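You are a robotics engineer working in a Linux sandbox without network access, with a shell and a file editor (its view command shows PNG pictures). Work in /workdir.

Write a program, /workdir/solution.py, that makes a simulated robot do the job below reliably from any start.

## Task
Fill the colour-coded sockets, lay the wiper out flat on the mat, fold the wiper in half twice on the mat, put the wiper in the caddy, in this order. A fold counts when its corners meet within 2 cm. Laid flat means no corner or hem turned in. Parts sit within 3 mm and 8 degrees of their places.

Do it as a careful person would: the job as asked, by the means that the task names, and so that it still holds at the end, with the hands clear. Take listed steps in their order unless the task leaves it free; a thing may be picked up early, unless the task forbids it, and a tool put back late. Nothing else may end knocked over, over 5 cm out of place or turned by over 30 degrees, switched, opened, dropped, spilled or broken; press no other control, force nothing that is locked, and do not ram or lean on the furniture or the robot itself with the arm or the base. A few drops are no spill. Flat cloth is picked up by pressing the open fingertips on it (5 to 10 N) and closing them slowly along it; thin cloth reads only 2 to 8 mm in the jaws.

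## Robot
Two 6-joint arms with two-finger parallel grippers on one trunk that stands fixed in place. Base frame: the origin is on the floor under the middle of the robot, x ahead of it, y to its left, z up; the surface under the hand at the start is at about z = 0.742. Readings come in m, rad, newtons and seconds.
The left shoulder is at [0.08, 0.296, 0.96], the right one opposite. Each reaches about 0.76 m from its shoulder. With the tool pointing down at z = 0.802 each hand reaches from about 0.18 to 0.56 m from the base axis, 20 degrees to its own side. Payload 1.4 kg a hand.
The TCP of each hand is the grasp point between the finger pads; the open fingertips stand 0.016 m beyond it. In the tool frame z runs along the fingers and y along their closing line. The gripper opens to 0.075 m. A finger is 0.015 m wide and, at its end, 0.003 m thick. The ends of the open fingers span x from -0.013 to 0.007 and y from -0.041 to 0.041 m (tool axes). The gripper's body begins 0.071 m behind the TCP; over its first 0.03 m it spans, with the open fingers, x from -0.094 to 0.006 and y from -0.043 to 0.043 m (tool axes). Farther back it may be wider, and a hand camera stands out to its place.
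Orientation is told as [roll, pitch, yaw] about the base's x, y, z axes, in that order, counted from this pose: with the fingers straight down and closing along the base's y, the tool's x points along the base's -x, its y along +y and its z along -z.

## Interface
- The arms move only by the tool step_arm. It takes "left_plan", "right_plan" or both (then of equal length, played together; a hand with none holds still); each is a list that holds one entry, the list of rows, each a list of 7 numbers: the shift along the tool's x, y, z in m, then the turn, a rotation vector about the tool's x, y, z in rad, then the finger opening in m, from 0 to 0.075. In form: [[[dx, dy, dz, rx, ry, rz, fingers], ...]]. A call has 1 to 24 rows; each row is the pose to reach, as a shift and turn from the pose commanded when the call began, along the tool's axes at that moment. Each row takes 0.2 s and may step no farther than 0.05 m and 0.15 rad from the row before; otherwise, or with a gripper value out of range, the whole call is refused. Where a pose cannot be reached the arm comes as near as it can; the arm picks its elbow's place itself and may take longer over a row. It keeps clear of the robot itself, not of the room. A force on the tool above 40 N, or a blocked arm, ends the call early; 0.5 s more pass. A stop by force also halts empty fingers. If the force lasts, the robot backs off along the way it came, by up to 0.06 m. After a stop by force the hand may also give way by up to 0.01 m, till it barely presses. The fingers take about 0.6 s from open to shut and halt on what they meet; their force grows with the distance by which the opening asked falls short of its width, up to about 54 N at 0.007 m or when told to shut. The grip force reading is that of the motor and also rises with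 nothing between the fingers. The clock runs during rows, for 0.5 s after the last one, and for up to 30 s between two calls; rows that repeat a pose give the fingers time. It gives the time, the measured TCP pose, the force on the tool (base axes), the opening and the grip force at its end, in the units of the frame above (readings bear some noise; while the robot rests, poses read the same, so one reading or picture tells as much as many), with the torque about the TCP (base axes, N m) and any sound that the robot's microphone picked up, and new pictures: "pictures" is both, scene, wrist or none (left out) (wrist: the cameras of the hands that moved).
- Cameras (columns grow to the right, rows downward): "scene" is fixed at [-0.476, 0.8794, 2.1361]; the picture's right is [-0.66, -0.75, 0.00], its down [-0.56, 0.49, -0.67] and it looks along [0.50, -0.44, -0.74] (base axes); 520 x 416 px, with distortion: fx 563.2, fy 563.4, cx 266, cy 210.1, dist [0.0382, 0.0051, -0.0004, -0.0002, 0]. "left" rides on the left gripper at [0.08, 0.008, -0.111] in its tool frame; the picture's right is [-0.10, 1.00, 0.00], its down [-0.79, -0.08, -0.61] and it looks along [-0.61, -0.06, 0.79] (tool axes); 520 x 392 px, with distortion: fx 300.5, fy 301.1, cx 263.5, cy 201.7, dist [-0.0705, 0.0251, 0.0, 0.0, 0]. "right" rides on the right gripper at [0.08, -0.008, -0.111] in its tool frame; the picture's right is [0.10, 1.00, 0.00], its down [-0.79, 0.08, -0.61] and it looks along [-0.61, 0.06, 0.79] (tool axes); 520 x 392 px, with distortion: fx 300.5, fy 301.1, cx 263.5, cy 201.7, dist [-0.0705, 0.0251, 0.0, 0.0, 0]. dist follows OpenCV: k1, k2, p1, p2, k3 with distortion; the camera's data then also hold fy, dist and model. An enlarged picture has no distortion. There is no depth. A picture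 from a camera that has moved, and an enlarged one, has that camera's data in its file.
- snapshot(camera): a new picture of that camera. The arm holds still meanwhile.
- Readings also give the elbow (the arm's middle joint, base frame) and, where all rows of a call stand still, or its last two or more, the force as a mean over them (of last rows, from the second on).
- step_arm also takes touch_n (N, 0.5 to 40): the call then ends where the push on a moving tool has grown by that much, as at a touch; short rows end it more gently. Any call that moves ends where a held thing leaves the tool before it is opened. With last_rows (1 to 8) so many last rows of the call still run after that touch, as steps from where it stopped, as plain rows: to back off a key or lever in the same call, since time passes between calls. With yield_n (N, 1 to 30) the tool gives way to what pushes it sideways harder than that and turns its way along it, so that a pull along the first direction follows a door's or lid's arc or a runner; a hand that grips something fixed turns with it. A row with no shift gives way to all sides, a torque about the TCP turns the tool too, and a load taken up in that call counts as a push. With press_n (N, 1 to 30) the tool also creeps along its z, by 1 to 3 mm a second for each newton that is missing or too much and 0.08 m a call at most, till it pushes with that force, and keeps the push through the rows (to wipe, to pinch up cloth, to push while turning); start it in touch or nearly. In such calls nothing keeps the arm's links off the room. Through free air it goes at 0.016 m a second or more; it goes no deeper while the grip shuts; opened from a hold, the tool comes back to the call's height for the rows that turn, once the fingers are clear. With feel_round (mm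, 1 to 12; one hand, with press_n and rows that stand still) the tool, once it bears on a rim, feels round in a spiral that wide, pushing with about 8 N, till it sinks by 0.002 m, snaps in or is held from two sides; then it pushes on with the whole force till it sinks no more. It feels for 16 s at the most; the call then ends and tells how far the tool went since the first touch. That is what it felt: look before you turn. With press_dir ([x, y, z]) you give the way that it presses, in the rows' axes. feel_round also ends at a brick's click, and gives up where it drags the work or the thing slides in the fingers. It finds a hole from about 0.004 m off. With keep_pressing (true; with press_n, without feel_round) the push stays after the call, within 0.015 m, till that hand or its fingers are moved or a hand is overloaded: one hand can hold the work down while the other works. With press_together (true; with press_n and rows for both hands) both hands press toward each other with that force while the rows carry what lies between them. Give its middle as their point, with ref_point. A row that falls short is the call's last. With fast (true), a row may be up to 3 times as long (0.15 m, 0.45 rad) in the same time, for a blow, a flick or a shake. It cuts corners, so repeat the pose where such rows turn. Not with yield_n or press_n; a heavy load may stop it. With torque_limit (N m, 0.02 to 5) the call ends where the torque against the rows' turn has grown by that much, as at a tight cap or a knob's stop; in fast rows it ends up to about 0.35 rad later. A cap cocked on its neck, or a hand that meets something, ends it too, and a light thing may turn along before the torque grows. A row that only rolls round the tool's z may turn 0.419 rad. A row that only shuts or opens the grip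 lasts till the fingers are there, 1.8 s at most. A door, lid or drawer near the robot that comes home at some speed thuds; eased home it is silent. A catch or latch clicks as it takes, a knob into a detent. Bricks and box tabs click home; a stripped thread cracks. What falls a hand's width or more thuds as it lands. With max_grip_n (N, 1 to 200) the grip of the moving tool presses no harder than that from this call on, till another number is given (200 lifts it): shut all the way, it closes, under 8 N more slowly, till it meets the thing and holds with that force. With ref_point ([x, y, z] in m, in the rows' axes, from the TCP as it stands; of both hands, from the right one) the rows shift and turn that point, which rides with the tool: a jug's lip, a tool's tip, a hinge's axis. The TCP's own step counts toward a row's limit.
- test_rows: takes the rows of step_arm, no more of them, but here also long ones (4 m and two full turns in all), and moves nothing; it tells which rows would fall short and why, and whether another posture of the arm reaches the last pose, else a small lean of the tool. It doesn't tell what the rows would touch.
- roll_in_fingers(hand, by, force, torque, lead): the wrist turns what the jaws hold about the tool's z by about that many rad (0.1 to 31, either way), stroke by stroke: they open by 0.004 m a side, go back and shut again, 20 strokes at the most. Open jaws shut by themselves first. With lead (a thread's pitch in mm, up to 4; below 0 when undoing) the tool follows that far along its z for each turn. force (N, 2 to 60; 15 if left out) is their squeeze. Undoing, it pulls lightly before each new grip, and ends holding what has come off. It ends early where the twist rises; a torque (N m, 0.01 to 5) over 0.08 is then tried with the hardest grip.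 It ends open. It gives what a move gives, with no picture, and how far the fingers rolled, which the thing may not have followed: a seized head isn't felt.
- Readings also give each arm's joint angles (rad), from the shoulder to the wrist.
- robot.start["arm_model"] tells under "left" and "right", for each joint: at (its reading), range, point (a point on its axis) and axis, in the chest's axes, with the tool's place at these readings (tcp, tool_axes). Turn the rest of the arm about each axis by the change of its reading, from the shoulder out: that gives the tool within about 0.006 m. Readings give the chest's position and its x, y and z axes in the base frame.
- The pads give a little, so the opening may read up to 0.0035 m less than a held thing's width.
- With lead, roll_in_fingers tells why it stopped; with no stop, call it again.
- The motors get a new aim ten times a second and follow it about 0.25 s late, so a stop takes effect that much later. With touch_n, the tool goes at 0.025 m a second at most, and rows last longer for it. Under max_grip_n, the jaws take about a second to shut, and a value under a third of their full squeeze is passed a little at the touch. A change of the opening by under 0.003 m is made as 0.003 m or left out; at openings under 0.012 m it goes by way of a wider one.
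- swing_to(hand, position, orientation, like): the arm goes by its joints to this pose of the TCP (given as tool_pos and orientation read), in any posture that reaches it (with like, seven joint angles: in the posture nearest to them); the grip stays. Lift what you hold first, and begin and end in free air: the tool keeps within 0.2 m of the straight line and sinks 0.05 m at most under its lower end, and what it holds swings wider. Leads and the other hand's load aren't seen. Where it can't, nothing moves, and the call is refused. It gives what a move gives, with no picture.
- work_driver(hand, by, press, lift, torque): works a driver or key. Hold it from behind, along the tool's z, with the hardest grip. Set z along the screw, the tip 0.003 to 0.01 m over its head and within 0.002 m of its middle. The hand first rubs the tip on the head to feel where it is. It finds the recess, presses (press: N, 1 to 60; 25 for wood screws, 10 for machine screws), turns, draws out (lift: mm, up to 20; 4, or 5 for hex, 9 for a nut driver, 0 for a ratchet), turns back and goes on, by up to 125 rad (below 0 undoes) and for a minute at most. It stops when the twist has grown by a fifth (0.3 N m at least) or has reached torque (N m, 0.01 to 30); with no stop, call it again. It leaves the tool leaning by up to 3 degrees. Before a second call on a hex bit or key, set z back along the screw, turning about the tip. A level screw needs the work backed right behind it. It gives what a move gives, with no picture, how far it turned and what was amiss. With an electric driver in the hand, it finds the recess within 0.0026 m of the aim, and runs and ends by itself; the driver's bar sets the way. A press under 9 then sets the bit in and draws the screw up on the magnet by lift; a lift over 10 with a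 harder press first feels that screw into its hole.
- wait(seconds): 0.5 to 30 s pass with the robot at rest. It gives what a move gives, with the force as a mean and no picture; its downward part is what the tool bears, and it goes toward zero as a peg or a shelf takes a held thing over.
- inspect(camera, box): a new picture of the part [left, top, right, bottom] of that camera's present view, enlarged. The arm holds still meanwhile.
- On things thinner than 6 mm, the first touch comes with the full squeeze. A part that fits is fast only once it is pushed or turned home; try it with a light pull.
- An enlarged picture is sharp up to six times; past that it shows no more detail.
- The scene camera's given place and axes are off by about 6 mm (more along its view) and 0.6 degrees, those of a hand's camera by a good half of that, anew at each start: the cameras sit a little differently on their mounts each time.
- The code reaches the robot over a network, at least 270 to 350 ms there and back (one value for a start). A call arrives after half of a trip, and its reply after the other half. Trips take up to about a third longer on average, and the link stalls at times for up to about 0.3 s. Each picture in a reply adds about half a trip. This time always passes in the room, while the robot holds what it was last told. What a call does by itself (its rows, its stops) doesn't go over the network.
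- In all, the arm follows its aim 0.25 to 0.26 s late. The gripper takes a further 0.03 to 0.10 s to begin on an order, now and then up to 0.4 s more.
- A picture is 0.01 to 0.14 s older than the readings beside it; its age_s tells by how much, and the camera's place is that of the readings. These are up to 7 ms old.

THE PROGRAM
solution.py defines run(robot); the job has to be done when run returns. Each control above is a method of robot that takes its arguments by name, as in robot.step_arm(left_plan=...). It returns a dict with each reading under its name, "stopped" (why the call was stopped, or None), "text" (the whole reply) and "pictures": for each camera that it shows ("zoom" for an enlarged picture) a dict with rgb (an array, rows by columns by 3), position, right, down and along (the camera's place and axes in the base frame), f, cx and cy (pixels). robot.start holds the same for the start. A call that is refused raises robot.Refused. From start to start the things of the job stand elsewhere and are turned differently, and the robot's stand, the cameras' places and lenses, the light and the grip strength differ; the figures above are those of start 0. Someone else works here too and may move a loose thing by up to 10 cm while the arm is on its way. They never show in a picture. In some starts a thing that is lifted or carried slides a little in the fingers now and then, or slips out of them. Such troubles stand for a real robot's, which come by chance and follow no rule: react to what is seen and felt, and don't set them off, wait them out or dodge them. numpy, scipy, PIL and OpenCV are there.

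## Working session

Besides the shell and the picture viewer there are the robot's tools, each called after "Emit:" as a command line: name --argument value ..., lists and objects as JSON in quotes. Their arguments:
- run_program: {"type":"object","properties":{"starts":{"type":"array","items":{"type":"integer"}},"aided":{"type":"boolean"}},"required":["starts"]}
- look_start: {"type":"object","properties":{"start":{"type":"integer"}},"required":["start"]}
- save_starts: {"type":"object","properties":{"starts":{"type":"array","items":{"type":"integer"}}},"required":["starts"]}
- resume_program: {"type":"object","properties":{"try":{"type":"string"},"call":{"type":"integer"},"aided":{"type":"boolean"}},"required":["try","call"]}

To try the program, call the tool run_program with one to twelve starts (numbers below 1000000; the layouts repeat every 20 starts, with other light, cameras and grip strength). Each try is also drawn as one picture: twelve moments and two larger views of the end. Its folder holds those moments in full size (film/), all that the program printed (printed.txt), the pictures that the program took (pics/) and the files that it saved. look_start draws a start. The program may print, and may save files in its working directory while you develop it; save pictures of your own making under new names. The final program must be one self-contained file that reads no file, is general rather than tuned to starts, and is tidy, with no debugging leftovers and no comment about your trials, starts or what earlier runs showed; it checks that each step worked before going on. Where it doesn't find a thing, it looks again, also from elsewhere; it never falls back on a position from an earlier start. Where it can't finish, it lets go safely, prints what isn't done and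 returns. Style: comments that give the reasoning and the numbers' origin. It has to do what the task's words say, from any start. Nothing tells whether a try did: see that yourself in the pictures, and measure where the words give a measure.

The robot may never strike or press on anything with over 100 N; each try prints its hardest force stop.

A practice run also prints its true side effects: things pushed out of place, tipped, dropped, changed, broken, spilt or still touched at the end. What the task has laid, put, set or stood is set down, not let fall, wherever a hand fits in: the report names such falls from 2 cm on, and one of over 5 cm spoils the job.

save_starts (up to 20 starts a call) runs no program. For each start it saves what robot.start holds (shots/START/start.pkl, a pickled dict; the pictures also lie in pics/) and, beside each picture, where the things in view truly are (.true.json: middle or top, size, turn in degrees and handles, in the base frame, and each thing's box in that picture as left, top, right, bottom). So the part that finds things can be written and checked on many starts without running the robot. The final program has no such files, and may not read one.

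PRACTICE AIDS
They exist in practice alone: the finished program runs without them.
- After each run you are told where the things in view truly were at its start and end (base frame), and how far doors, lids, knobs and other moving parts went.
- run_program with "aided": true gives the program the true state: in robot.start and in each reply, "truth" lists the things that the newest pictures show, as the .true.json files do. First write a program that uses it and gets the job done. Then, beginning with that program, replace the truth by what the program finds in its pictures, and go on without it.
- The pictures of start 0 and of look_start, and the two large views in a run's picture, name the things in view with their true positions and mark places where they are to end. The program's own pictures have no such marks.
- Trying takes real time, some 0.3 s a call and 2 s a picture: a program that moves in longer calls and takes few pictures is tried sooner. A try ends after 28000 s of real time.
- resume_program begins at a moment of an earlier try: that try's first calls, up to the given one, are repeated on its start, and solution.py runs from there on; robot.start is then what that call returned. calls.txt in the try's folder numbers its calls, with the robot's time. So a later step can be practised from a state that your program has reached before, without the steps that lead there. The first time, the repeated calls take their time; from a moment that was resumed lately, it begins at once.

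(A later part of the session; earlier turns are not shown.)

```bash
cd /workdir && cat src/20_arm.py && cat cdev.py c2.py mk.sh
```

```text
# ---------------------------------------------------------------------------------------------
# The arms: joint model, calibration and motion
# ---------------------------------------------------------------------------------------------

JOINTS = [0, 1, 3, 4, 5, 6]     # of the seven angles read, the third belongs to no joint
DEG = np.pi / 180

# What is unknown of an arm, as (typical value, spread); both come from fitting this model to
# pictures of the mat's grid.  The wrist's zero points are by far the largest part.
ERRORS = np.array(
    [(0, s * DEG) for s in (0.7, 0.7, 0.7, 4, 2, 3)]                    # 0-5   joint zeros
    + [(0, s) for s in (0.02, 0.015, 0.004)]                            # 6-8   place of the arm's foot
    + [(0, 0.4 * DEG), (-0.9 * DEG, 0.3 * DEG)]                         # 9-10  lean of that foot
    + [(0, s) for s in (0.003, 0.003, 0.005)]                           # 11-13 camera on its mount
    + [(0, 0.3 * DEG)] * 3                                              # 14-16 turn of that camera
    + [(0.33 * DEG, 0.15 * DEG)] * 2                                    # 17-18 wrist sag per N m
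    + [(0.16 * DEG, 0.06 * DEG)])                                       # 19    half the gears' play
STIFFNESS = np.array([80, 80, 80, 12, 12, 12])   # N m per rad, from pressing on the mat
# The open fingers' corners that the camera sees outermost: the opening and one finger's thickness apart.
APEXES = np.array([[0.0065, -0.039, -0.0012], [0.0065, 0.039, -0.0012]])
# Hulls of a shut finger and of the gripper's body, from the fingertips, as the hand's camera shows them.
FINGER = np.array([(x, y, z) for z, far, thick in ((0.001, -0.004, 0.004), (-0.08, -0.068, 0.028))
                   for x in (0.0075, far) for y in (-0.001, thick)])
PALM = np.array([(x, y, z) for x, z, half in ((0.01, -0.073, 0.068), (-0.06, -0.065, 0.068), (-0.06, -0.125, 0.07),
                                              (0.01, -0.11, 0.05)) for y in (-half, half)])
DECK = 0.16, 0.865      # the front and the top of the robot's own deck, as the hands' cameras show them


def hand_room(p, R, opening, points):
    """How far a hand at this pose, with its camera, stays from the nearest of the points."""
    x, y, z = ((np.reshape(points, (-1, 3)) - p) @ R).T
    y, up = np.abs(y), np.maximum(-z, 0)

    def outside(*gaps):
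        return np.linalg.norm([np.maximum(np.maximum(low, high), 0) for low, high in gaps], axis=0)

    # A finger is a wedge: going up, it gains 0.7 mm in breadth and 0.32 mm in thickness per mm.
    finger = outside((-0.013 - 0.7 * up - x, x - 0.008), (opening / 2 - y, y - opening / 2 - 0.003 - 0.32 * up),
                     (z, up - 0.09))
    body = outside((-0.094 - x, x - 0.01), (y - 0.07, 0), (0.072 - up, 0))
    camera = outside((-x, x - 0.1), (y - 0.025, 0), (0.12 - up, 0))
    return np.min([finger, body, camera], initial=1.0)


class Arm:
    """Turns what one arm reads into where its hand truly is, and back."""

    def __init__(self, start, name):
        self.name = name
        self.side = 1 if name == "left" else -1
        model = start["arm_model"][name]
        origin, axes = np.array(start["chest position"]), np.array(start["chest axes"]).T
        self.home = np.array(model["at"])[JOINTS]
        self.limits = np.array(model["range"])[JOINTS]
        self.pivots = origin + np.array(model["point"])[JOINTS] @ axes.T
        self.axes = unit(np.array(model["axis"])[JOINTS] @ axes.T)
        self.home_R = orthonormal(axes @ np.array(model["tool_axes"]).T)
        self.home_p = origin + axes @ model["tcp"] + self.home_R @ TIP
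        self.foot = self.pivots[0, :2]

        self.errors = ERRORS[:, 0].copy()
        self.sightings = []         # (joint angles, their last directions, camera as read, camera as seen)
        self.apex_rays = None       # directions of the open fingertips in the camera's frame
        self.q = self.home
        self.way = np.zeros(6)
        self.read(start)
        self.command = self.read_p, self.read_R
        self.anchored = False       # whether the command is known exactly
        self.gap = OPEN
        camera = Camera(start["pictures"][name])
        self.lens = camera
        self.mount_p = self.read_R.T @ (camera.p - self.read_p)
        self.mount_R = self.read_R.T @ camera.R

    def read(self, reply):
        def value(key):
            return np.array(reply[f"{self.name}_{key}"], float)

        q = value("joint angles")[JOINTS]
        self.way = np.clip(self.way + (q - self.q) / 0.003, -1, 1)     # the play is crossed in about 0.006 rad
        self.stretched = min(self.q[2], q[2]) < 0.75
        self.q = q
        self.read_R = Rotation.from_euler("xyz", value("orientation")).as_matrix() @ DOWN
        self.read_p = value("tool_pos") + self.read_R @ TIP
        self.force = value("ft_force")
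        self.width = float(value("finger_gap"))

    def chain(self, q):
        """Fingertip pose, joint axes and joint points at the angles q (which may be stacked)."""
        R, t = np.eye(3), np.zeros(3)
        axes, pivots = [], []
        for j in range(6):
            axes.append(np.broadcast_to(R @ self.axes[j], q.shape[:-1] + (3,)))
            pivots.append(np.broadcast_to(R @ self.pivots[j] + t, q.shape[:-1] + (3,)))
            R = R @ turn((q[..., j, None] - self.home[j]) * self.axes[j])
            t = pivots[-1] - R @ self.pivots[j]
        return R @ self.home_p + t, R @ self.home_R, np.stack(axes, -2), np.stack(pivots, -2)

    def correct(self, p, R, q, way=0.0, errors=None):
        """The true fingertip pose for a pose read at the angles q."""
        e = self.errors if errors is None else errors
        p0, R0, axes, pivots = self.chain(q)
        # The hand's weight (about 0.7 kg, 0.1 m behind the tips, and two 0.4 kg motors) bends the
        # wrist and, where it outweighs friction, settles which side of its play a joint rests on.
        arm = 0.7 * ((p0 + R0 @ [-0.04, 0, -0.106])[..., None, :] - pivots)
        arm[..., 3, :] += 0.4 * (pivots[..., 4, :] + pivots[..., 5, :] - 2 * pivots[..., 3, :])
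        arm[..., 4, :] += 0.4 * (pivots[..., 5, :] - pivots[..., 4, :])
        load = (np.cross(arm, -9.81 * UP) * axes).sum(-1) * [1, 0, 0, 1, 1, 1]
        play = e[19] * np.tanh((load - 0.05 * way) / 0.04) * [1, 0, 0, 1, 1, 1]
        p1, R1, _, _ = self.chain(q + e[:6] + load * [0, 0, 0, e[17], e[18], 0] + play)
        lean = turn([e[9], e[10], 0])
        change = lean @ R1 @ np.swapaxes(R0, -1, -2)
        p1 = self.pivots[0] + (p1 - self.pivots[0]) @ lean.T + e[6:9]
        return p1 + (change @ (p - p0)[..., None])[..., 0], change @ R

    @property
    def pose(self):
        return self.correct(self.read_p, self.read_R, self.q, self.way)

    def mount(self, errors=None):
        """The camera's true place and axes in the fingertips' frame."""
        e = self.errors if errors is None else errors
        return self.mount_p + e[11:14], turn(e[14:17]) @ self.mount_R

    def camera_at(self, p, R, camera=None):
        """This hand's camera with the fingertips truly at the given pose."""
        mount_p, mount_R = self.mount()
        return (camera or self.lens).placed(p + R @ mount_p, R @ mount_R)

    def pose_of(self, camera):
        """The fingertip pose that goes with a true pose of this hand's camera."""
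        mount_p, mount_R = self.mount()
        R = camera.R @ mount_R.T
        return camera.p - R @ mount_p, R

    def true_camera(self, picture):
        camera = Camera(picture)
        R = camera.R @ self.mount_R.T
        p = camera.p - R @ self.mount_p
        true = self.camera_at(*self.correct(p, R, self.q, self.way), camera)
        true.reading = self.q, self.way, p, R
        true.clear = self.unhidden(camera, self.width)
        if true.p[0] < DECK[0] + 0.02:      # from here the deck may be in the way
            size = camera.rgb.shape[1::-1]
            pixels = plane_grid(np.divide(size, 2), np.divide(size, 2), 4).transpose(1, 0, 2)
            past_deck = (true.on_plane(pixels, DECK[1])[..., 0] > DECK[0] + 0.003).astype(np.uint8)
            true.clear &= cv2.resize(past_deck, size) > 0
        return true

    def unhidden(self, camera, opening):
        """The pixels of this hand's camera that its own gripper leaves free."""
        view = self.camera_at(np.zeros(3), np.eye(3), camera)
        hidden = np.zeros(camera.rgb.shape[:2], np.uint8)
        for corners in (FINGER + [0, opening / 2, 0], (FINGER + [0, opening / 2, 0]) * [1, -1, 1], PALM):
            cv2.fillConvexPoly(hidden, cv2.convexHull(np.round(view.pixel(corners)).astype(np.int32)), 1)
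        return hidden == 0

    def learn(self, seen):
        """Refits the errors with one more picture whose true pose is known."""
        self.sightings.append((*seen.reading, seen.p, seen.R))
        self.refit()

    def refit(self):
        q, way, p, R, seen_p, seen_R = map(np.array, zip(*self.sightings))

        def misfit(scaled, trust):
            e = ERRORS[:, 0] + scaled * ERRORS[:, 1]
            true_p, true_R = self.correct(p, R, q, way, e)
            mount_p, mount_R = self.mount(e)
            # A grid picture gives the camera's pose to about 0.5 mm and 0.1 degrees.
            each = np.hstack([(true_p + true_R @ mount_p - seen_p) / 0.0005,
                              rotvec(true_R @ mount_R @ np.swapaxes(seen_R, 1, 2)) / (0.1 * DEG)])
            rest = [scaled]
            if self.apex_rays is not None:
                rays = self.apex_rays @ mount_R.T
                rays = rays / rays[:, 2:]
                apex = mount_p + rays.mean(0) * np.ptp(APEXES[:, 1]) / np.ptp(rays[:, 1])
                rest.append((apex - APEXES.mean(0)) / [0.0005, 0.0004, 0.0008])
            return np.concatenate([(each * trust[:, None]).ravel(), *rest])

        scaled, trust = (self.errors - ERRORS[:, 0]) / ERRORS[:, 1], np.ones(len(q))
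        for _ in range(3):      # pictures that disagree with the others count for less each round
            scaled = least_squares(misfit, scaled, args=(trust,), max_nfev=4).x
            each = misfit(scaled, np.ones(len(q)))[:6 * len(q)].reshape(-1, 6)
            trust = 1 / np.sqrt(1 + (each ** 2).mean(1) / 4)
        self.errors = ERRORS[:, 0] + scaled * ERRORS[:, 1]

    def solve(self, p, R, q=None):
        """Joint angles, as read, that truly put the fingertips at the pose; None if out of reach."""
        q = self.q if q is None else q
        for _ in range(25):
            p0, R0, axes, pivots = self.chain(q)
            p1, R1 = self.correct(p0, R0, q)
            miss = np.r_[p - p1, 0.2 * rotvec(R @ R1.T)]        # 0.2 m: about the hand's length
            if np.linalg.norm(miss) < 1e-4:
                return q
            jacobian = np.vstack([np.cross(axes, p0 - pivots).T, 0.2 * axes.T])
            step = np.linalg.solve(jacobian.T @ jacobian + 1e-5 * np.eye(6), jacobian.T @ miss)
            moved = np.clip(q + step * min(1, 0.5 / np.abs(step).max()), *self.limits.T)
            moved[2] = max(moved[2], 0.3)       # the elbow is straight at about 0.24 rad; stay above it
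            if np.abs(moved - q).max() < 1e-5:
                break
            q = moved
        return None

    def strain(self, q, force):
        """By how much the soft joints must be commanded past q to press straight down with a force."""
        p, _, axes, pivots = self.chain(q)
        return -force * np.cross(axes, p - pivots)[:, 2] / STIFFNESS

    def ease(self, p, R):
        """How far (rad) the pose keeps every joint from its end and the elbow from straight."""
        q = self.solve(p, R, self.home)
        if q is None:
            return -1.0
        return min((q - self.limits[:, 0]).min(), (self.limits[:, 1] - q).min(), (q[2] - 0.45) / 2)

    def least_lean(self, points, axes, least=0.0):
        """The smallest lean for which the hand, turned to axes(lean), reaches all the points; else 0.7."""
        for lean in np.arange(least, 0.66, 0.075):
            if all(self.ease(p, axes(lean)) > 0.03 for p in points):
                return lean
        return 0.7

    def least_tilt(self, points, yaw, least=0.0, roll=0.0):
        return self.least_lean(points, lambda tilt: tool(yaw, tilt, roll), least)

    def outward(self, point):
        """The direction in which the arm points when it reaches for a point."""
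        return angle_of(np.asarray(point)[:2] - self.foot)


class Rig:
    """Both arms and the robot's calls, in true coordinates."""

    def __init__(self, robot):
        self.robot = robot
        self.left, self.right = self.arms = Arm(robot.start, "left"), Arm(robot.start, "right")
        self.scene = Camera(robot.start["pictures"]["scene"])
        self.mat = None             # the mat's middle, once it is found

    def step(self, rows, **options):
        """One call of step_arm; `rows` maps each arm that moves to its rows."""
        plans = {f"{arm.name}_plan": [[[float(v) for v in row] for row in plan]] for arm, plan in rows.items()}
        try:
            reply = self.robot.step_arm(**plans, pictures="none", **options)
        except self.robot.Refused as refusal:
            raise Unfinished(f"a move was refused: {refusal}") from None
        for arm in self.arms:
            arm.read(reply)
        for arm, plan in rows.items():
            arm.gap = float(plan[-1][6])
        return reply

    def follow(self, paths, **options):
        """Runs each arm through its list of (place, axes, opening), all lists equally long.

        A fourth entry, if there is one, is a force (N) with which the tips are to press down there.
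        Returns why the robot stopped early, or None.
        """
        aims = {}
        for arm, path in paths.items():
            q, aims[arm] = arm.q, []
            for p, R, gap, *press in path:
                q = arm.solve(p, R, q)
                if q is None:
                    raise Unfinished(f"the {arm.name} hand can't reach {np.round(p, 3)}")
                p, R = arm.chain(q + arm.strain(q, sum(press)))[:2]
                aims[arm].append((p - R @ TIP, R, gap))
        rows = {arm: [(arm.command[0] - arm.command[1] @ TIP, arm.command[1], arm.gap)] for arm in aims}
        for i in range(len(path)):      # rows longer than the robot takes (0.05 m, 0.15 rad) are split
            pairs = {arm: (rows[arm][-1], aims[arm][i]) for arm in aims}
            count = int(max(max(dist(a[0], b[0]) / 0.048, np.linalg.norm(rotvec(a[1].T @ b[1])) / 0.145)
                            for a, b in pairs.values())) + 1
            for arm, (a, b) in pairs.items():
                rows[arm] += [(*between(a, b, (k + 1) / count), b[2]) for k in range(count)]
        for first in range(0, len(rows[arm]) - 1, 24):
            plans = {}
            for arm, plan in rows.items():
                p0, R0, _ = plan[first]
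                plans[arm] = [[*(R0.T @ (p - p0)), *rotvec(R0.T @ R), gap] for p, R, gap in plan[first + 1:first + 25]]
            reply = self.step(plans, **options)
            stopped = reply["stopped"] or ("a row fell short" if "short" in reply["text"] else None)
            for arm, plan in rows.items():
                p, R, _ = plan[:first + 25][-1]
                arm.command = p + R @ TIP, R
            if stopped:
                # After a stop the robot takes the places reached as its command, for both arms.
                for arm in self.arms if reply["stopped"] else rows:
                    arm.command, arm.anchored = (arm.read_p, arm.read_R), False
                return stopped
        return None

    def line(self, goals, pace=0.04, hold=0):
        """Straight paths from the commanded poses to the goals, in rows of at most `pace` m."""
        starts, count = {}, 1
        for arm, (p, R, _) in goals.items():
            q = arm.solve(*arm.correct(*arm.command, arm.q))
            starts[arm] = p0, R0 = arm.correct(*arm.command, arm.q if q is None else q)
            count = max(count, dist(p, p0) / pace, np.linalg.norm(rotvec(R0.T @ R)) / min(0.12, 6 * pace))
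        shares = np.r_[np.linspace(0, 1, int(np.ceil(count)) + 1)[1:], np.ones(hold)]
        paths = {}
        for arm, (p, R, gap) in goals.items():
            paths[arm] = [(*between(starts[arm], (p, R), s), arm.gap if gap is None else gap) for s in shares]
        return paths

    def move(self, goals, pace=0.04, hold=0, **options):
        """Moves arms straight to their (place, axes, opening); an opening of None stays."""
        return self.follow(self.line(goals, pace, hold), **options)

    def fly(self, goals, pace=0.04, hold=0, **options):
        """A move that ends in free air, and must not be stopped."""
        stopped = self.move(goals, pace, hold, **options)
        if stopped:
            raise Unfinished(f"a move was cut short: {stopped}")
        for arm, (p, _, _) in goals.items():
            if not arm.anchored and p[2] > MAT_Z + 0.07:
                self.anchor(arm)

    def withdraw(self, arms, height, pace=0.04):
        """Raises hands to a height; straight up, unless that is out of reach."""
        goals = {}
        for arm in arms:
            p, R = arm.pose
            for back in np.arange(0, 0.15, 0.015):
                goals[arm] = at(p[:2] - back * heading(arm.outward(p)), max(p[2], height)), R, None
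                if arm.ease(*goals[arm][:2]) > 0:
                    break
        self.fly(goals, pace)

    def anchor(self, arm):
        """Rows count from the last command, which a stop leaves uncertain; a swing names it outright."""
        p, R = arm.command
        try:
            reply = self.robot.swing_to(hand=arm.name, position=(p - R @ TIP).tolist(), like=np.insert(arm.q, 2, 0).tolist(),
                                        orientation=Rotation.from_matrix(R @ DOWN).as_euler("xyz").tolist())
        except self.robot.Refused:
            return
        arm.read(reply)
        arm.anchored = True

    def allows(self, arm, poses):
        """Whether the robot would take a hand through these poses; it keeps it clear of its own body."""
        (p0, R0), q, rows = arm.command, arm.q, []
        for p, R in poses:
            q = arm.solve(p, R, q)
            if q is None:
                return False
            p, R = arm.chain(q)[:2]
            rows.append([float(v) for v in (*(R0.T @ (p - R @ TIP - p0 + R0 @ TIP)), *rotvec(R0.T @ R), arm.gap)])
        return "short" not in self.robot.test_rows(**{f"{arm.name}_plan": [rows]})["text"]

    def grip(self, openings, rows=3, **options):
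        """Sets the fingers without moving the arms."""
        return self.step({arm: [[0] * 6 + [gap]] * rows for arm, gap in openings.items()}, **options)

    def look(self, arm, box=None):
        """A picture from a hand, enlarged to `box` if given, with the camera's true pose."""
        if arm.stretched:       # a move to or from a nearly straight elbow leaves the wrist swinging for a second
            arm.read(self.robot.wait(seconds=1.2))
        if box is None:
            return arm.true_camera(self.robot.snapshot(camera=arm.name)["pictures"][arm.name])
        return arm.true_camera(self.robot.inspect(camera=arm.name, box=[int(v) for v in box])["pictures"]["zoom"])
def truth(rig):
    rig.robot.inspect(camera='scene',box=[0,0,520,416]); t=rig.robot.truth['wiper']; W=np.array(t['own_corners']); W[:,:2]+=offset(rig); return W,t
def now(rig): return max(o.get('time_s',0) for _,_,o in rig.robot.log)
def rep(rig,tag,o=None):
    W,t=truth(rig); s=f"{rig.robot.base+len(rig.robot.log)-1} {tag} t{now(rig):.0f} "+str(np.round((W-[0,0,MAT_Z])*1000).astype(int).tolist()).replace(' ','')+f" top{(t['top_z']-MAT_Z)*1e3:.0f} w{rig.left.width*1e3:.1f},{rig.right.width*1e3:.1f}"
    if o is not None:
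        f,m=o.flaw(); s+=f" | size{(o.size*1e3).round().astype(int)} flaw{f*1e3:.0f} {(m*1e3).round().astype(int)} err{(dist(W[:,None,:2],o.corners).min(1)*1e3).round().astype(int)} uns{len(o.unseen)} folds{o.folds()}"
    open('trace.txt','a').write(s+'\n')
    if VERBOSE: print(s)
    return W
SUM=[]
LAST=[np.zeros((3,3))]
def _mark(self,tag,o=None):
    W=rep(self.rig,tag,o); d=np.sort(dist(W[:,None],W).ravel())*1e3; top=(self.rig.robot.truth['wiper']['top_z']-MAT_Z)*1e3
    if o is not None:
        k=o.folds(); s=f'F{top:.0f}' if k==0 else f'S{d[6]:.0f}' if k==1 else f'P{d[-1]:.0f}' if k==2 else '?'
        if k==2:
            D=np.c_[(W[[2,3,0],:2]-W[1,:2])@np.c_[-o.left,o.ahead],W[[2,3,0],2]-W[1,2]]*1e3
            if np.abs(D-LAST[0]).max()>2.5: LAST[0]=D; s+='('+'|'.join(','.join(f'{v:.0f}' for v in r) for r in D)+')'
        SUM.append(s)
    elif tag in('pinched','scooped'): SUM.append(str(self.widths).replace(' ',''))
    elif tag[:3]=='in ': SUM.append(tag)
    if SNAPS and o is None: snaps(self.rig)
Folding.mark=_mark
def snaps(rig):
    for a in rig.arms: rig.look(a)
VERBOSE=1; SNAPS=0
Outline.z=PACKET_Z
_pa=Folding.put_away
def _put(self,o):
    c0=np.array(self.rig.robot.truth['caddy']['centre'][:2])
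    try: _pa(self,o)
    finally: truth(self.rig); SUM.append(f"cad{dist(c0,self.rig.robot.truth['caddy']['centre'][:2])*1e3:.0f}")
Folding.put_away=_put
VERBOSE=0
def startno(): return int(os.getcwd().split('start')[-1])
_adv=Folding.advance
def _advance(self):
    checkpoint(self.rig,'wiper'); return _adv(self)
Folding.advance=_advance
def experiment(tap):
    rig=begin(tap); r,l=rig.right,rig.left; tag=rig.tag
    try:
        if tag=='start': calibrate(rig); checkpoint(rig,'cal'); tag='cal'
        if tag=='cal':
            K=rig.kit=Kitting(rig); K.run(); park(rig,l); rig.fold=Folding(rig,K)
        P.update(VAR[startno()//20%len(VAR)]); rig.fold.run(); park(rig,l,r)
    except (SystemExit,Unfinished) as e: print('FAILED',e)
    finally: print(*SUM)
VAR=[dict()]
#!/bin/bash
# mk.sh exp.py... -> solution.py with the dev harness ; lib.py for offline use
cat src/[1-8]*.py > lib.py
cat lib.py dev.py "$@" > solution.py
python3 -m py_compile solution.py
```

```bash
cd /workdir && cat src/55_kitting.py src/60_wiper.py src/90_run.py
```

```text
# ---------------------------------------------------------------------------------------------
# Step 1: the parts go into their sockets, by the left hand
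# ---------------------------------------------------------------------------------------------

GRIP_HEIGHT = 0.029     # fingertips above a part's foot: 9 mm are left over the strip when it is home
GRIP_AHEAD = 0.004      # the pads' middle lies this far ahead of the fingertips' line
ABOVE_PARTS = 0.85      # fingertips at this height clear the tallest part, even in its socket


class Kitting:
    def __init__(self, rig):
        self.rig, self.arm = rig, rig.left
        self.parts, self.caddy = kit(), Caddy()
        self.held = None        # the part in the fingers,
        self.in_hand = None     # and its foot and axis in their frame
        self.glimpses = []      # pictures from places where a part was not as expected
        self.chance = np.random.default_rng(0)

    def floor_at(self, xy):
        if self.caddy.within(CADDY_BOX, xy):
            return TRAY_Z if self.caddy.within(TRAY_BOX, xy) else STRIP_Z
        return MAT_Z if (np.abs(xy[:2] - self.rig.mat) < MAT_HALF).all() else TABLE_Z

    def things(self, but=None):
        """Points on the parts, to keep clear of."""
        return np.reshape([part.surface() for part in self.parts if part is not but and part.foot is not None], (-1, 3))

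    def survey(self):
        """Finds the caddy and all the parts; if some are missing, it looks from more places."""
        arm, caddy = self.arm, self.caddy
        cameras, self.glimpses = self.glimpses, []
        rounds = [[(0.2, 0.3, 0.95, 0), (0.31, 0.37, 0.95, 0), (0.39, 0.3, 0.94, 0)],
                  [(0.3, 0.15, 0.95, -0.9), (0.22, 0.2, 0.94, -1.5), (0.24, 0.46, 0.94, 1.1), (0.37, 0.45, 0.94, 0.6)],
                  [(0.42, 0.1, 0.93, -0.4), (0.3, -0.03, 0.94, -0.9), (0.22, 0.4, 0.9, -1.2), (0.46, 0.36, 0.9, 0)]]
        for views in rounds:
            for x, y, z, yaw in views:
                p = np.array([x, y, z])
                self.rig.fly({arm: (p, tool(yaw, arm.least_tilt([p], yaw)), OPEN)}, hold=1)
                cameras.append(self.rig.look(arm))
            if not (any([caddy.sight(camera) for camera in cameras]) if caddy.slots else caddy.read_code(cameras)):
                continue
            for part in self.parts:
                part.seated = self.in_socket(part, cameras)
                home = at(caddy.socket(part), TRAY_Z), UP
                part.foot, part.axis = home if part.seated else part.locate(cameras, self.floor_at)
            # A part that seems to lie may only be seen badly, so that calls for the second round too.
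            if all(part.foot is not None and (part.axis[2] > 0.7 or len(cameras) > 5) for part in self.parts):
                return
        if caddy.slots is None:
            raise Unfinished("the caddy's sockets are nowhere to be seen")

    def in_socket(self, part, cameras):
        """Whether pictures show a part standing sunk in its socket."""
        foot, votes = at(self.caddy.socket(part), TRAY_Z), []
        for camera in cameras:
            # Standing on the strip instead, it would show 2 cm higher and longer.
            match, in_view, _ = part.sunk().overlap(camera, foot, UP)
            votes.append(in_view * np.array([1, match, part.overlap(camera, at(foot, STRIP_Z), UP)[0]]))
        seen, home, proud = np.sum(votes, axis=0)
        # Seated parts give 0.45 to 0.85, one that lies across its socket up to 0.5.  What was felt decides between.
        return home > 0.35 * seen - 0.01 if part.seated else home > max(0.55 * seen, 0.3, proud - 0.08 * seen)

    def close_up(self, point, half=110):
        """An enlarged picture round a point."""
        half = np.array([half, 0.75 * half])
        middle = np.clip(self.arm.camera_at(*self.arm.pose).pixel(point), half, self.arm.lens.clear.shape[::-1] - half)
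        return self.rig.look(self.arm, np.r_[middle - half, middle + half])

    def hover(self, part, tips, opening, yaws):
        """Goes above a part, turned for an easy grip with a free view, and finds it anew from there."""
        arm, others, options = self.arm, self.things(part), []
        above = at(tips, ABOVE_PARTS)
        # Close to the deck the wrist has room only if the hand leans away from it.
        for lean in (0, 0.28) if tips[0] < DECK[0] + 0.1 else (0,):
            for yaw in yaws:
                tilt = arm.least_tilt([tips, above], yaw)
                R = turn([0, lean, 0]) @ tool(yaw, tilt)
                eye = arm.camera_at(above, R).p
                past_deck = np.interp(DECK[1], [TABLE_Z, eye[2]], [tips[0] - part.radius, eye[0]]) - DECK[0]
                room = min([hand_room(tips + up * UP, R, opening, others) for up in (0, 0.02, 0.04)] + [0.012])
                # A hemmed-in part is taken only when waiting for its neighbours to go hasn't helped.
                if tilt < 0.46 and (room > 0.002 or part.mishaps > 4):
                    # Chance decides between equals, so a second try is not the same as the first.
                    options.append((200 * room + 20 * min(past_deck, 0) - 2 * (tilt + lean) - 0.1 * abs(yaw - 0.3)
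                                    - 2 * lean * abs(np.sin(yaw)) + 0.3 * self.chance.random() * part.mishaps, yaw, R))
        for _, yaw, R in sorted(options, key=lambda option: -option[0]):
            if self.rig.allows(arm, [(above, R), (tips - [0.006, 0, 0], R)]):
                self.rig.fly({arm: (above, R, opening)}, hold=1)
                self.find_again(part)
                return yaw, R
        part.mishaps = max(part.mishaps, 4)
        raise Unfinished(f"the {part.name} is out of reach")

    def find_again(self, part):
        camera = self.close_up(part.foot + part.middle * part.axis)
        fits = [part.refined(camera, part.foot, part.axis, 0.015)]
        if part.axis[2] < 0.7:      # from afar, a lying part can be seen end for end
            fits.append(part.refined(camera, part.foot + 2 * part.middle * part.axis, -part.axis, 0.015))
        score, foot, axis = max(fits, key=lambda fit: fit[0] + part.stands_out(camera, *fit[1:]))
        if score < 0.45:
            self.glimpses = [self.rig.look(self.arm)]
            raise Unfinished(f"the {part.name} is no longer where it was")
        part.foot, part.axis = foot, axis

    def take(self, part, tips, R):
        """Goes straight down round a part and grips it.  The arm's lag, read part way, is made up for."""
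        arm = self.arm
        lag = np.zeros(2)
        for height in (0.045, 0.02, -0.001):
            self.rig.fly({arm: (tips + at(lag, height), R, None)}, pace=0.015)
            lag += 0.7 * (tips - arm.pose[0])[:2]
        self.rig.grip({arm: 0.0})
        if not -0.005 < arm.width - 2 * part.radius < 0.002:        # the pads give by up to 3.5 mm
            raise Unfinished(f"the fingers didn't close on the {part.name}")
        p, R = arm.pose
        # The fingers have pushed it to the middle between them and squared it to their pads.
        self.held, self.in_hand = part, (R.T @ (part.foot - p) * [1, 0, 1], unit(R.T @ part.axis * [1, 0, 1]))

    def holding(self, foot, yaw):
        """The hand's pose that holds the part upright with its foot at a place."""
        in_hand, axis = self.in_hand
        R = tool(yaw, np.arctan2(-axis[0], -axis[2]))
        return foot - R @ in_hand, R, 0.0

    def held_pose(self):
        p, R = self.arm.pose
        return p + R @ self.in_hand[0], R @ self.in_hand[1]

    def check_hold(self, stopped):
        part = self.held
        if self.arm.width < part.radius:
            self.held = None
            raise Unfinished(f"the {part.name} slipped from the fingers")
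        if stopped:
            raise Unfinished(f"a move with the {part.name} was cut short: {stopped}")

    def carry(self, goal):
        """Takes the hand to a pose, with the held part no higher than the things on the way call for."""
        part, start, others = self.held, self.arm.pose, self.things(self.held)
        count = int(max(dist(start[0][:2], goal[0][:2]) / 0.012, np.linalg.norm(rotvec(start[1].T @ goal[1])) / 0.1))
        poses = [between(start, goal, share) for share in np.linspace(0, 1, count + 2)]
        for p, R in poses:
            ends = p + (self.in_hand[0] + [[0], [0.5 * part.height], [part.height]] * self.in_hand[1]) @ R.T
            lowest = ends[:, 2].min() - part.radius * np.hypot(*(R @ self.in_hand[1])[:2])
            floor = STRIP_Z if self.caddy.within(CADDY_BOX, ends, 0.035).any() else MAT_Z
            below = dist(others[:, None, :2], ends[:, :2]).min(1) < part.radius + 0.012
            p[2] += others[below, 2].max(initial=floor) + 0.012 - lowest
            while hand_room(p, R, 2 * part.radius, others) < 0.007:
                p[2] += 0.005
        heights = ndimage.maximum_filter1d([p[2] for p, _ in poses], 3)
        corners = [start] + [(at(p, z), R) for (p, R), z in zip(poses, heights)] + [goal]
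        path = [(*between(a, b, share), 0.0) for a, b in zip(corners, corners[1:])
                for share in np.linspace(0, 1, int(dist(a[0], b[0]) / 0.018) + 2)[1:]]
        self.check_hold(self.rig.follow({self.arm: path}))

    def set_down(self, goal):
        """Carries the held part to where the hand at this pose rests it on its floor, and lets go."""
        arm, part = self.arm, self.held
        p, R = goal[:2]
        self.carry((p + 0.012 * UP, R))
        self.check_hold(self.rig.move({arm: (p - 0.003 * UP, R, 0.0)}, pace=0.006))
        foot, axis = self.held_pose()
        part.foot, part.axis = foot, UP if axis[2] > 0.7 else unit(at(axis, 0))
        self.let_go(0.016)

    def let_go(self, spare):
        arm = self.arm
        self.rig.grip({arm: 2 * self.held.radius + spare})
        self.held = None
        self.rise()

    def rise(self):
        """Straight up until the fingers are clear of everything."""
        p, R = self.arm.pose
        if p[2] < ABOVE_PARTS - 0.005:
            self.rig.fly({self.arm: (at(p, ABOVE_PARTS), R, None)}, pace=0.02)

    def sight_socket(self):
        """Measures the caddy from close by, and returns the picture."""
        caddy = self.caddy
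        camera = self.close_up(at(caddy.socket(self.held), STRIP_Z + 0.005), 130)

        def labels():
            return fit_edges(camera, caddy.wire, [*caddy.origin, caddy.yaw], [0.004, 0.004, 0.02], [0.004, 0.002, 0.001])

        caddy.sight(camera)
        x, share = labels()
        if share < 0.5 and caddy.sight(self.rig.look(self.arm)):
            x, share = labels()
        if share < 0.5:
            raise Unfinished("the caddy is no longer where it was")
        caddy.origin, caddy.yaw = x[:2], x[2]
        return camera

    def sight_hold(self, camera, slid):
        """Measures how the part now sits in the fingers, given how far it is known to have slid up."""
        part, (p, R), (foot, axis) = self.held, self.arm.pose, self.held_pose()

        def pose(x):    # slid along itself, swung about the closing line, and shifted across the pads
            swung = turn(R[:, 1] * x[1]) @ axis
            return foot + 0.036 * (axis - swung) + x[0] * swung + x[2] * R[:, 1] + x[3] * np.cross(R[:, 1], axis), swung

        def fit(slide, swing, spread):
            return fit_edges(camera, lambda x: part.wire(camera, *pose(x)), [slide, swing, 0, 0], spread,
                             [0.003, 0.0015, 0.001])

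        # One picture hardly tells a slide from a shift, so the part is taken to sit as before while that fits.
        y, share = fit(slid, 0, [0.0002, 0.01, 0.0007, 0.002])
        if share < 0.65:
            guesses = [(slide, swing) for slide in (0, -0.005, -0.01) for swing in (0, 0.15, -0.15)] + [(-0.015, 0)]
            other, better = max((fit(*guess, [0.003, 0.05, 0.0007, 0.001]) for guess in guesses), key=lambda fit: fit[1])
            if better > share + 0.12:
                y, share = other, better
        if share < 0.4:
            raise Unfinished(f"the {part.name} has shifted too far in the fingers")
        foot, axis = pose(y)
        self.in_hand = R.T @ (foot - p), R.T @ axis

    def insert(self, part):
        """Puts the held part into its socket, which has only 0.8 mm to spare on each side."""
        arm, caddy = self.arm, self.caddy
        # Turned by 0.9 rad toward the empty side, the fingers pass in front of the neighbour.
        options = []
        for yaw in caddy.yaw + np.arange(-1.5, 1.6, 0.15):
            p, R, _ = self.holding(at(caddy.socket(part), TRAY_Z), yaw)
            room = min(hand_room(p, R, 2 * part.radius + 0.006, self.things(part)), 0.007)
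            options.append((room + 0.1 * min(arm.ease(at(p, ABOVE_PARTS), R), 0.05) - 1e-4 * abs(yaw - 0.3), yaw))
        yaw = max(options)[1]

        def go(offset, *heights):
            """Takes the foot through heights over the rim; returns how far it then is from the socket's mouth."""
            poses = [self.holding(at(caddy.socket(part) + offset, STRIP_Z + height), yaw) for height in heights]
            self.check_hold(self.rig.follow({arm: poses}))
            return self.held_pose()[0] - at(caddy.socket(part), STRIP_Z)

        slid = 0.0
        for attempt in range(8):
            # Over the dark hole the foot's edge wouldn't show, so it is measured over the tray's edge.
            self.carry(self.holding(at(caddy.socket(part) + 0.028 * heading(caddy.yaw), STRIP_Z + 0.016), yaw)[:2])
            self.sight_hold(self.sight_socket(), slid)
            # If measuring twice hasn't helped, the aim goes round the measured place.
            aim = 0.0012 * heading(2.4 * attempt) * (attempt > 1)
            go(0.014 * heading(caddy.yaw), 0.016)
            lag = aim - go(aim, 0.016, 0.016, 0.011, 0.006)[:2]
            self.sight_socket()
            # Friction leaves the hand a millimetre or two off, but alike each time it comes down alike.
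            descent = 0.012, 0.012, 0.008, 0.004
            for _ in range(4):
                miss = aim - go(aim + lag, *descent, 0.001)[:2]
                if dist(miss, 0) < 0.0005:
                    break
                lag += 0.8 * miss
            else:
                go(aim + lag, *descent)
            # Pressed on the rim with 6 N, the soft arm still reads 3 to 5 mm deep; in the hole, 10 or more.
            depth = -go(aim + lag, -0.002, -0.005, -0.009, -0.013)[2]
            if depth > 0.008 and -go(aim + lag, -0.018, -0.023)[2] > 0.016:
                part.foot, part.axis, part.seated = at(caddy.socket(part), TRAY_Z), UP, True
                self.let_go(0.006)
                part.seated = self.in_socket(part, [self.rig.look(arm)])
                return
            slid = depth - 0.004 if abs(depth - 0.004) > 0.002 else 0.0
            go(aim + lag, 0.0, 0.008, 0.016)
        raise Unfinished(f"the {part.name} won't go into its socket")

    def pick(self, part):
        """Takes a standing part from above."""
        height = part.foot[2] + GRIP_HEIGHT
        yaw, R = self.hover(part, at(part.foot, height), 2 * part.radius + 0.02, np.arange(-1.8, 1.9, 0.2))
        self.take(part, at(part.foot[:2] - GRIP_AHEAD * heading(yaw), height), R)

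    def free_spot(self):
        """A place on the mat, in easy reach and away from the parts."""
        near = max(self.rig.mat[0] - 0.16, DECK[0] + 0.16)      # a hand that leans back has to clear the deck
        spots = [np.array([near + x, self.rig.mat[1] + y]) for y in (0.11, 0.04) for x in (0, 0.06)]
        return max(spots, key=lambda spot: dist(self.things(self.held)[:, :2], spot).min(initial=0.1))

    def stand_up(self, part):
        """Stands a fallen part on its foot.  That takes room, so it is first laid out on the mat."""
        arm, opening = self.arm, 2 * part.radius + 0.016

        def tips(height):
            return part.foot + 0.031 * part.axis + (height - part.radius) * UP

        def nearest(yaw):
            return yaw + wrap(angle_of(part.axis) - yaw, np.pi)

        along = wrap(angle_of(part.axis) + np.array([0, np.pi]))
        yaw, R = self.hover(part, tips(0.004), opening, along)
        self.take(part, tips(0.004), turn((nearest(yaw) - yaw) * UP) @ R)
        # Facing across its arm, the hand can lean far forward and far back.
        spot, (_, R) = self.free_spot(), arm.pose
        sideways = arm.outward(spot) + np.pi / 2
        facing = sideways if part.axis[:2] @ heading(yaw) < 0 else sideways - np.pi
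        self.carry((at(arm.pose[0], arm.pose[0][2] + 0.012), R))
        halfway = turn(wrap(arm.outward(spot) - yaw) * UP) @ R
        self.carry((at(spot, MAT_Z + 0.02), halfway))
        self.set_down((at(spot, MAT_Z + 0.004), turn(wrap(facing - yaw) * UP) @ R))

        # Gripped with the fingers leaning 45 degrees toward its foot, it is upright when they lean as far back.
        self.rig.fly({arm: (at(spot, ABOVE_PARTS), tool(arm.outward(spot)), opening)})
        self.rig.fly({arm: (at(spot, ABOVE_PARTS), tool(sideways), opening)}, hold=1)
        part.foot[2] = MAT_Z + part.radius
        self.find_again(part)
        yaw = nearest(sideways)
        if part.axis[:2] @ heading(yaw) > 0:
            raise Unfinished(f"the {part.name} lies the other way round")
        self.rig.fly({arm: (tips(0.06), tool(yaw, 0.78), opening)})
        self.take(part, tips(0.008), tool(yaw, 0.78))
        upright = self.holding(at(spot, MAT_Z), yaw)
        for goal in ((tips(0.055), arm.pose[1], 0.0), (upright[0] + 0.02 * UP, *upright[1:])):
            self.check_hold(self.rig.move({arm: goal}, pace=0.015))
        self.set_down(upright)
        part.foot[2] = MAT_Z
        self.rig.fly({arm: (at(spot, ABOVE_PARTS), tool(yaw), None)})

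    def fill(self, part):
        if part.foot is None:
            raise Unfinished(f"the {part.name} is nowhere to be seen")
        if part.axis[2] < 0.7:
            self.stand_up(part)
        self.pick(part)
        self.insert(part)
        if not part.seated:
            raise Unfinished(f"the {part.name} doesn't show in its socket")

    def recover(self):
        """After a mishap: stands or lays what is still held on the mat, and gets the hand clear."""
        arm = self.arm
        if self.held and arm.width > self.held.radius:
            p, R = arm.pose
            foot, axis = self.held_pose()
            lowest = foot[2] - self.held.radius * np.hypot(*axis[:2])
            self.set_down((at(self.free_spot(), MAT_Z + p[2] - lowest), R))
        self.held = None
        if arm.width > 0.003:
            self.rig.grip({arm: min(arm.width + 0.007, OPEN)})
        self.rise()
        self.rig.robot.wait(seconds=2)      # a fallen part has to come to rest

    def run(self):
        """Fills the sockets that are still empty."""
        shaken, part = False, None
        for _ in range(30):
            try:
                if shaken:
                    self.recover()
                if shaken or part is None:
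                    self.survey()
                shaken, left = False, [part for part in self.parts if not part.seated]
                if not left:
                    return
                # Along the row, so that each part has a neighbour on one side only; a troublesome one waits.
                part = min(left, key=lambda part: (part.mishaps // 5, self.caddy.slots[part.colour]))
                if part.mishaps >= 10:
                    break
                self.fill(part)
            except Unfinished as mishap:
                print(f"trying again: {mishap}")
                shaken = True
                if part:
                    part.mishaps += 1
        raise Unfinished("not in their sockets: " + ", ".join(part.name for part in self.parts if not part.seated))


# ---------------------------------------------------------------------------------------------
# The wiper, as the cameras show it
# ---------------------------------------------------------------------------------------------

WIPER = np.array([0.338, 0.278])        # its sides, measured in pictures
HEM_Z = MAT_Z + 0.002
PACKET_Z = MAT_Z + 0.005


def red_on_plane(cameras, points):
    """Which of the points the cameras see, and which of those as red."""
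    seen = red = 0
    for camera in cameras:
        pixels = camera.pixel(points)
        # Glancing views blur the hem, so they count for less.
        weight = (sample(camera.clear, pixels) > 0.99) * (camera.p[2] - MAT_Z) / dist(points, camera.p) ** 3
        seen, red = seen + weight, red + weight * sample(colour_masks(camera.rgb)["red"], pixels)
    return seen > 0, red > 0.5 * seen


def corner_seen(camera, near, outward):
    """Where a picture shows a corner of the wiper that was within 4 cm of `near`."""
    grid = plane_grid(near, 0.05, 0.001)
    points = grid[opened(red_on_plane([camera], at(grid, HEM_Z))[1], 1)]
    if len(points) < 30:
        raise Unfinished("the wiper's end has been drawn away")
    return points[np.argsort(points @ outward)[-10:]].mean(0) + 0.002 * outward


def edge_seen(camera, near, outward):
    """Where a picture from straight above shows an edge of the packet that was within 2 cm of `near`."""
    steps = plane_grid([0, 0], [0.025, 0.01], 0.0005)
    seen, red = red_on_plane([camera], at(near + steps @ [outward, across(outward)], PACKET_Z))
    if not 0.1 < red.mean() < 0.9 or seen.mean() < 0.95:
        raise Unfinished("the wiper's edge doesn't show")
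    return near + 0.05 * (red.mean() - 0.5) * outward


class Outline:
    """The wiper seen from above, and the four-sided figure that fits it best."""

    def __init__(self, cameras, near, z=HEM_Z):
        grid = plane_grid(near, 0.4, 0.002)
        seen, red = red_on_plane(cameras, at(grid, z))
        pieces = ndimage.label(opened(red, 1))[0]
        cloth = ndimage.binary_fill_holes(pieces == np.bincount(pieces.ravel(), minlength=2)[1:].argmax() + 1)
        self.z, self.area = z, cloth.sum() * 0.002 ** 2
        self.found = self.area > 0.004      # the red gauge shows a third of that at most
        if not self.found:
            return
        around = grown(cloth, 1) & ~cloth
        self.points, self.unseen = grid[cloth], grid[around & ~seen]
        self.hem = grid[around & seen | cloth & grown(around & seen, 1)]

        box = cv2.boxPoints(cv2.minAreaRect(self.points.astype(np.float32))).astype(float)
        self.corners = box[np.argsort(np.arctan2(*(box - box.mean(0)).T[::-1]))]
        for scale in (0.008, 0.003):
            self.fit_sides(scale)
        self.centre = self.corners.mean(0)

    def depths(self, points):
        """How far points lie inside each side."""
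        inward = across(unit(np.roll(self.corners, -1, 0) - self.corners))
        return ((points[..., None, :] - self.corners) * inward).sum(-1)

    def fit_sides(self, scale):
        depths, lines = self.depths(self.hem), []
        for i, (a, b) in enumerate(zip(self.corners, np.roll(self.corners, -1, 0))):
            mine = depths.argmin(1) == i
            share, depth = (self.hem[mine] - a) @ (b - a) / dist(a, b) ** 2, depths[mine, i]
            ends = least_squares(lambda e: np.r_[e[0] + share * (e[1] - e[0]) - depth, 0.3 * e], [0, 0],
                                 loss="soft_l1", f_scale=scale, x_scale=0.01).x
            lines.append(np.cross(*at([a, b] + ends[:, None] * across(unit(b - a)), 1.0)))
        crossings = np.cross(np.roll(lines, 1, 0), lines)
        self.corners = crossings[:, :2] / crossings[:, 2:]

    def facing(self, ahead):
        """Orders the corners near left, near right, far right, far left, looking about along `ahead`."""
        first = np.argmax(unit(self.corners - np.roll(self.corners, 1, 0)) @ -ahead)
        self.corners = near_left, near_right, far_right, far_left = np.roll(self.corners, -first, 0)
        along, aside = far_left + far_right - near_left - near_right, near_left + far_left - near_right - far_right
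        self.size = np.array([dist(along, 0), dist(aside, 0)]) / 2
        self.ahead = unit(unit(along) - across(unit(aside)))
        self.left = across(self.ahead)
        return self

    def flaw(self):
        """How far the hem strays from the figure, and how much of each corner is missing."""
        return np.abs(self.depths(self.hem).min(1)).max(), dist(self.points[:, None], self.corners).min(0)

    def folds(self):
        """How often the wiper is folded, going by its size; None if it lies askew or crumpled."""
        stray, missing = self.flaw()
        for folds, size in enumerate((WIPER, WIPER * [0.5, 1], WIPER / 2)):
            if np.all(np.abs(self.size - size) < 0.016) and stray < 0.03 and missing.max() < 0.03:
                return folds
        return None

    def agrees(self, camera):
        """Whether a later picture still shows the wiper here, to within 8 mm."""
        grid, z = plane_grid(self.centre, 0.3, 0.004), self.z
        seen, red = red_on_plane([camera], at(grid, z))
        seen &= dist(grid, camera.p[:2]) < 1.2 * (camera.p[2] - z)
        depth = self.depths(grid).min(-1)
        # Folds stand up to 22 mm high, and so hide more of the mat than they lie on.
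        raised = self.depths(camera.on_plane(camera.pixel(at(grid, z)), z + 0.022)).min(-1)
        # Where it catches the light it is paler, yet still redder than the table or the mat.
        pale = camera.sample(tints(smooth(camera.rgb, 0.7))[0], at(grid, z)) > 0.25
        wrong = seen & np.where(red, np.maximum(depth, raised) < -0.008, ~pale & (depth > 0.008)) & (depth > -0.04)
        return wrong.sum() < 40


# ---------------------------------------------------------------------------------------------
# The job
# ---------------------------------------------------------------------------------------------

def run(robot):
    rig = Rig(robot)
    work = kitting = Kitting(rig)
    undone = "filling the sockets, and all that is to be done with the wiper"
    try:
        calibrate(rig)
        kitting.run()
        park(rig, rig.left)
        work, undone = Folding(rig, kitting), "getting the wiper, folded twice, into the caddy"
        work.run()
        print("done: the parts are in their sockets and the folded wiper is in the caddy")
    except Exception as reason:     # whatever has gone wrong, the hands must still let go and get clear
        print(f"not done: {undone} ({reason})")
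        with suppress(Unfinished):
            work.recover()
    with suppress(Unfinished):
        park(rig, *rig.arms)
```

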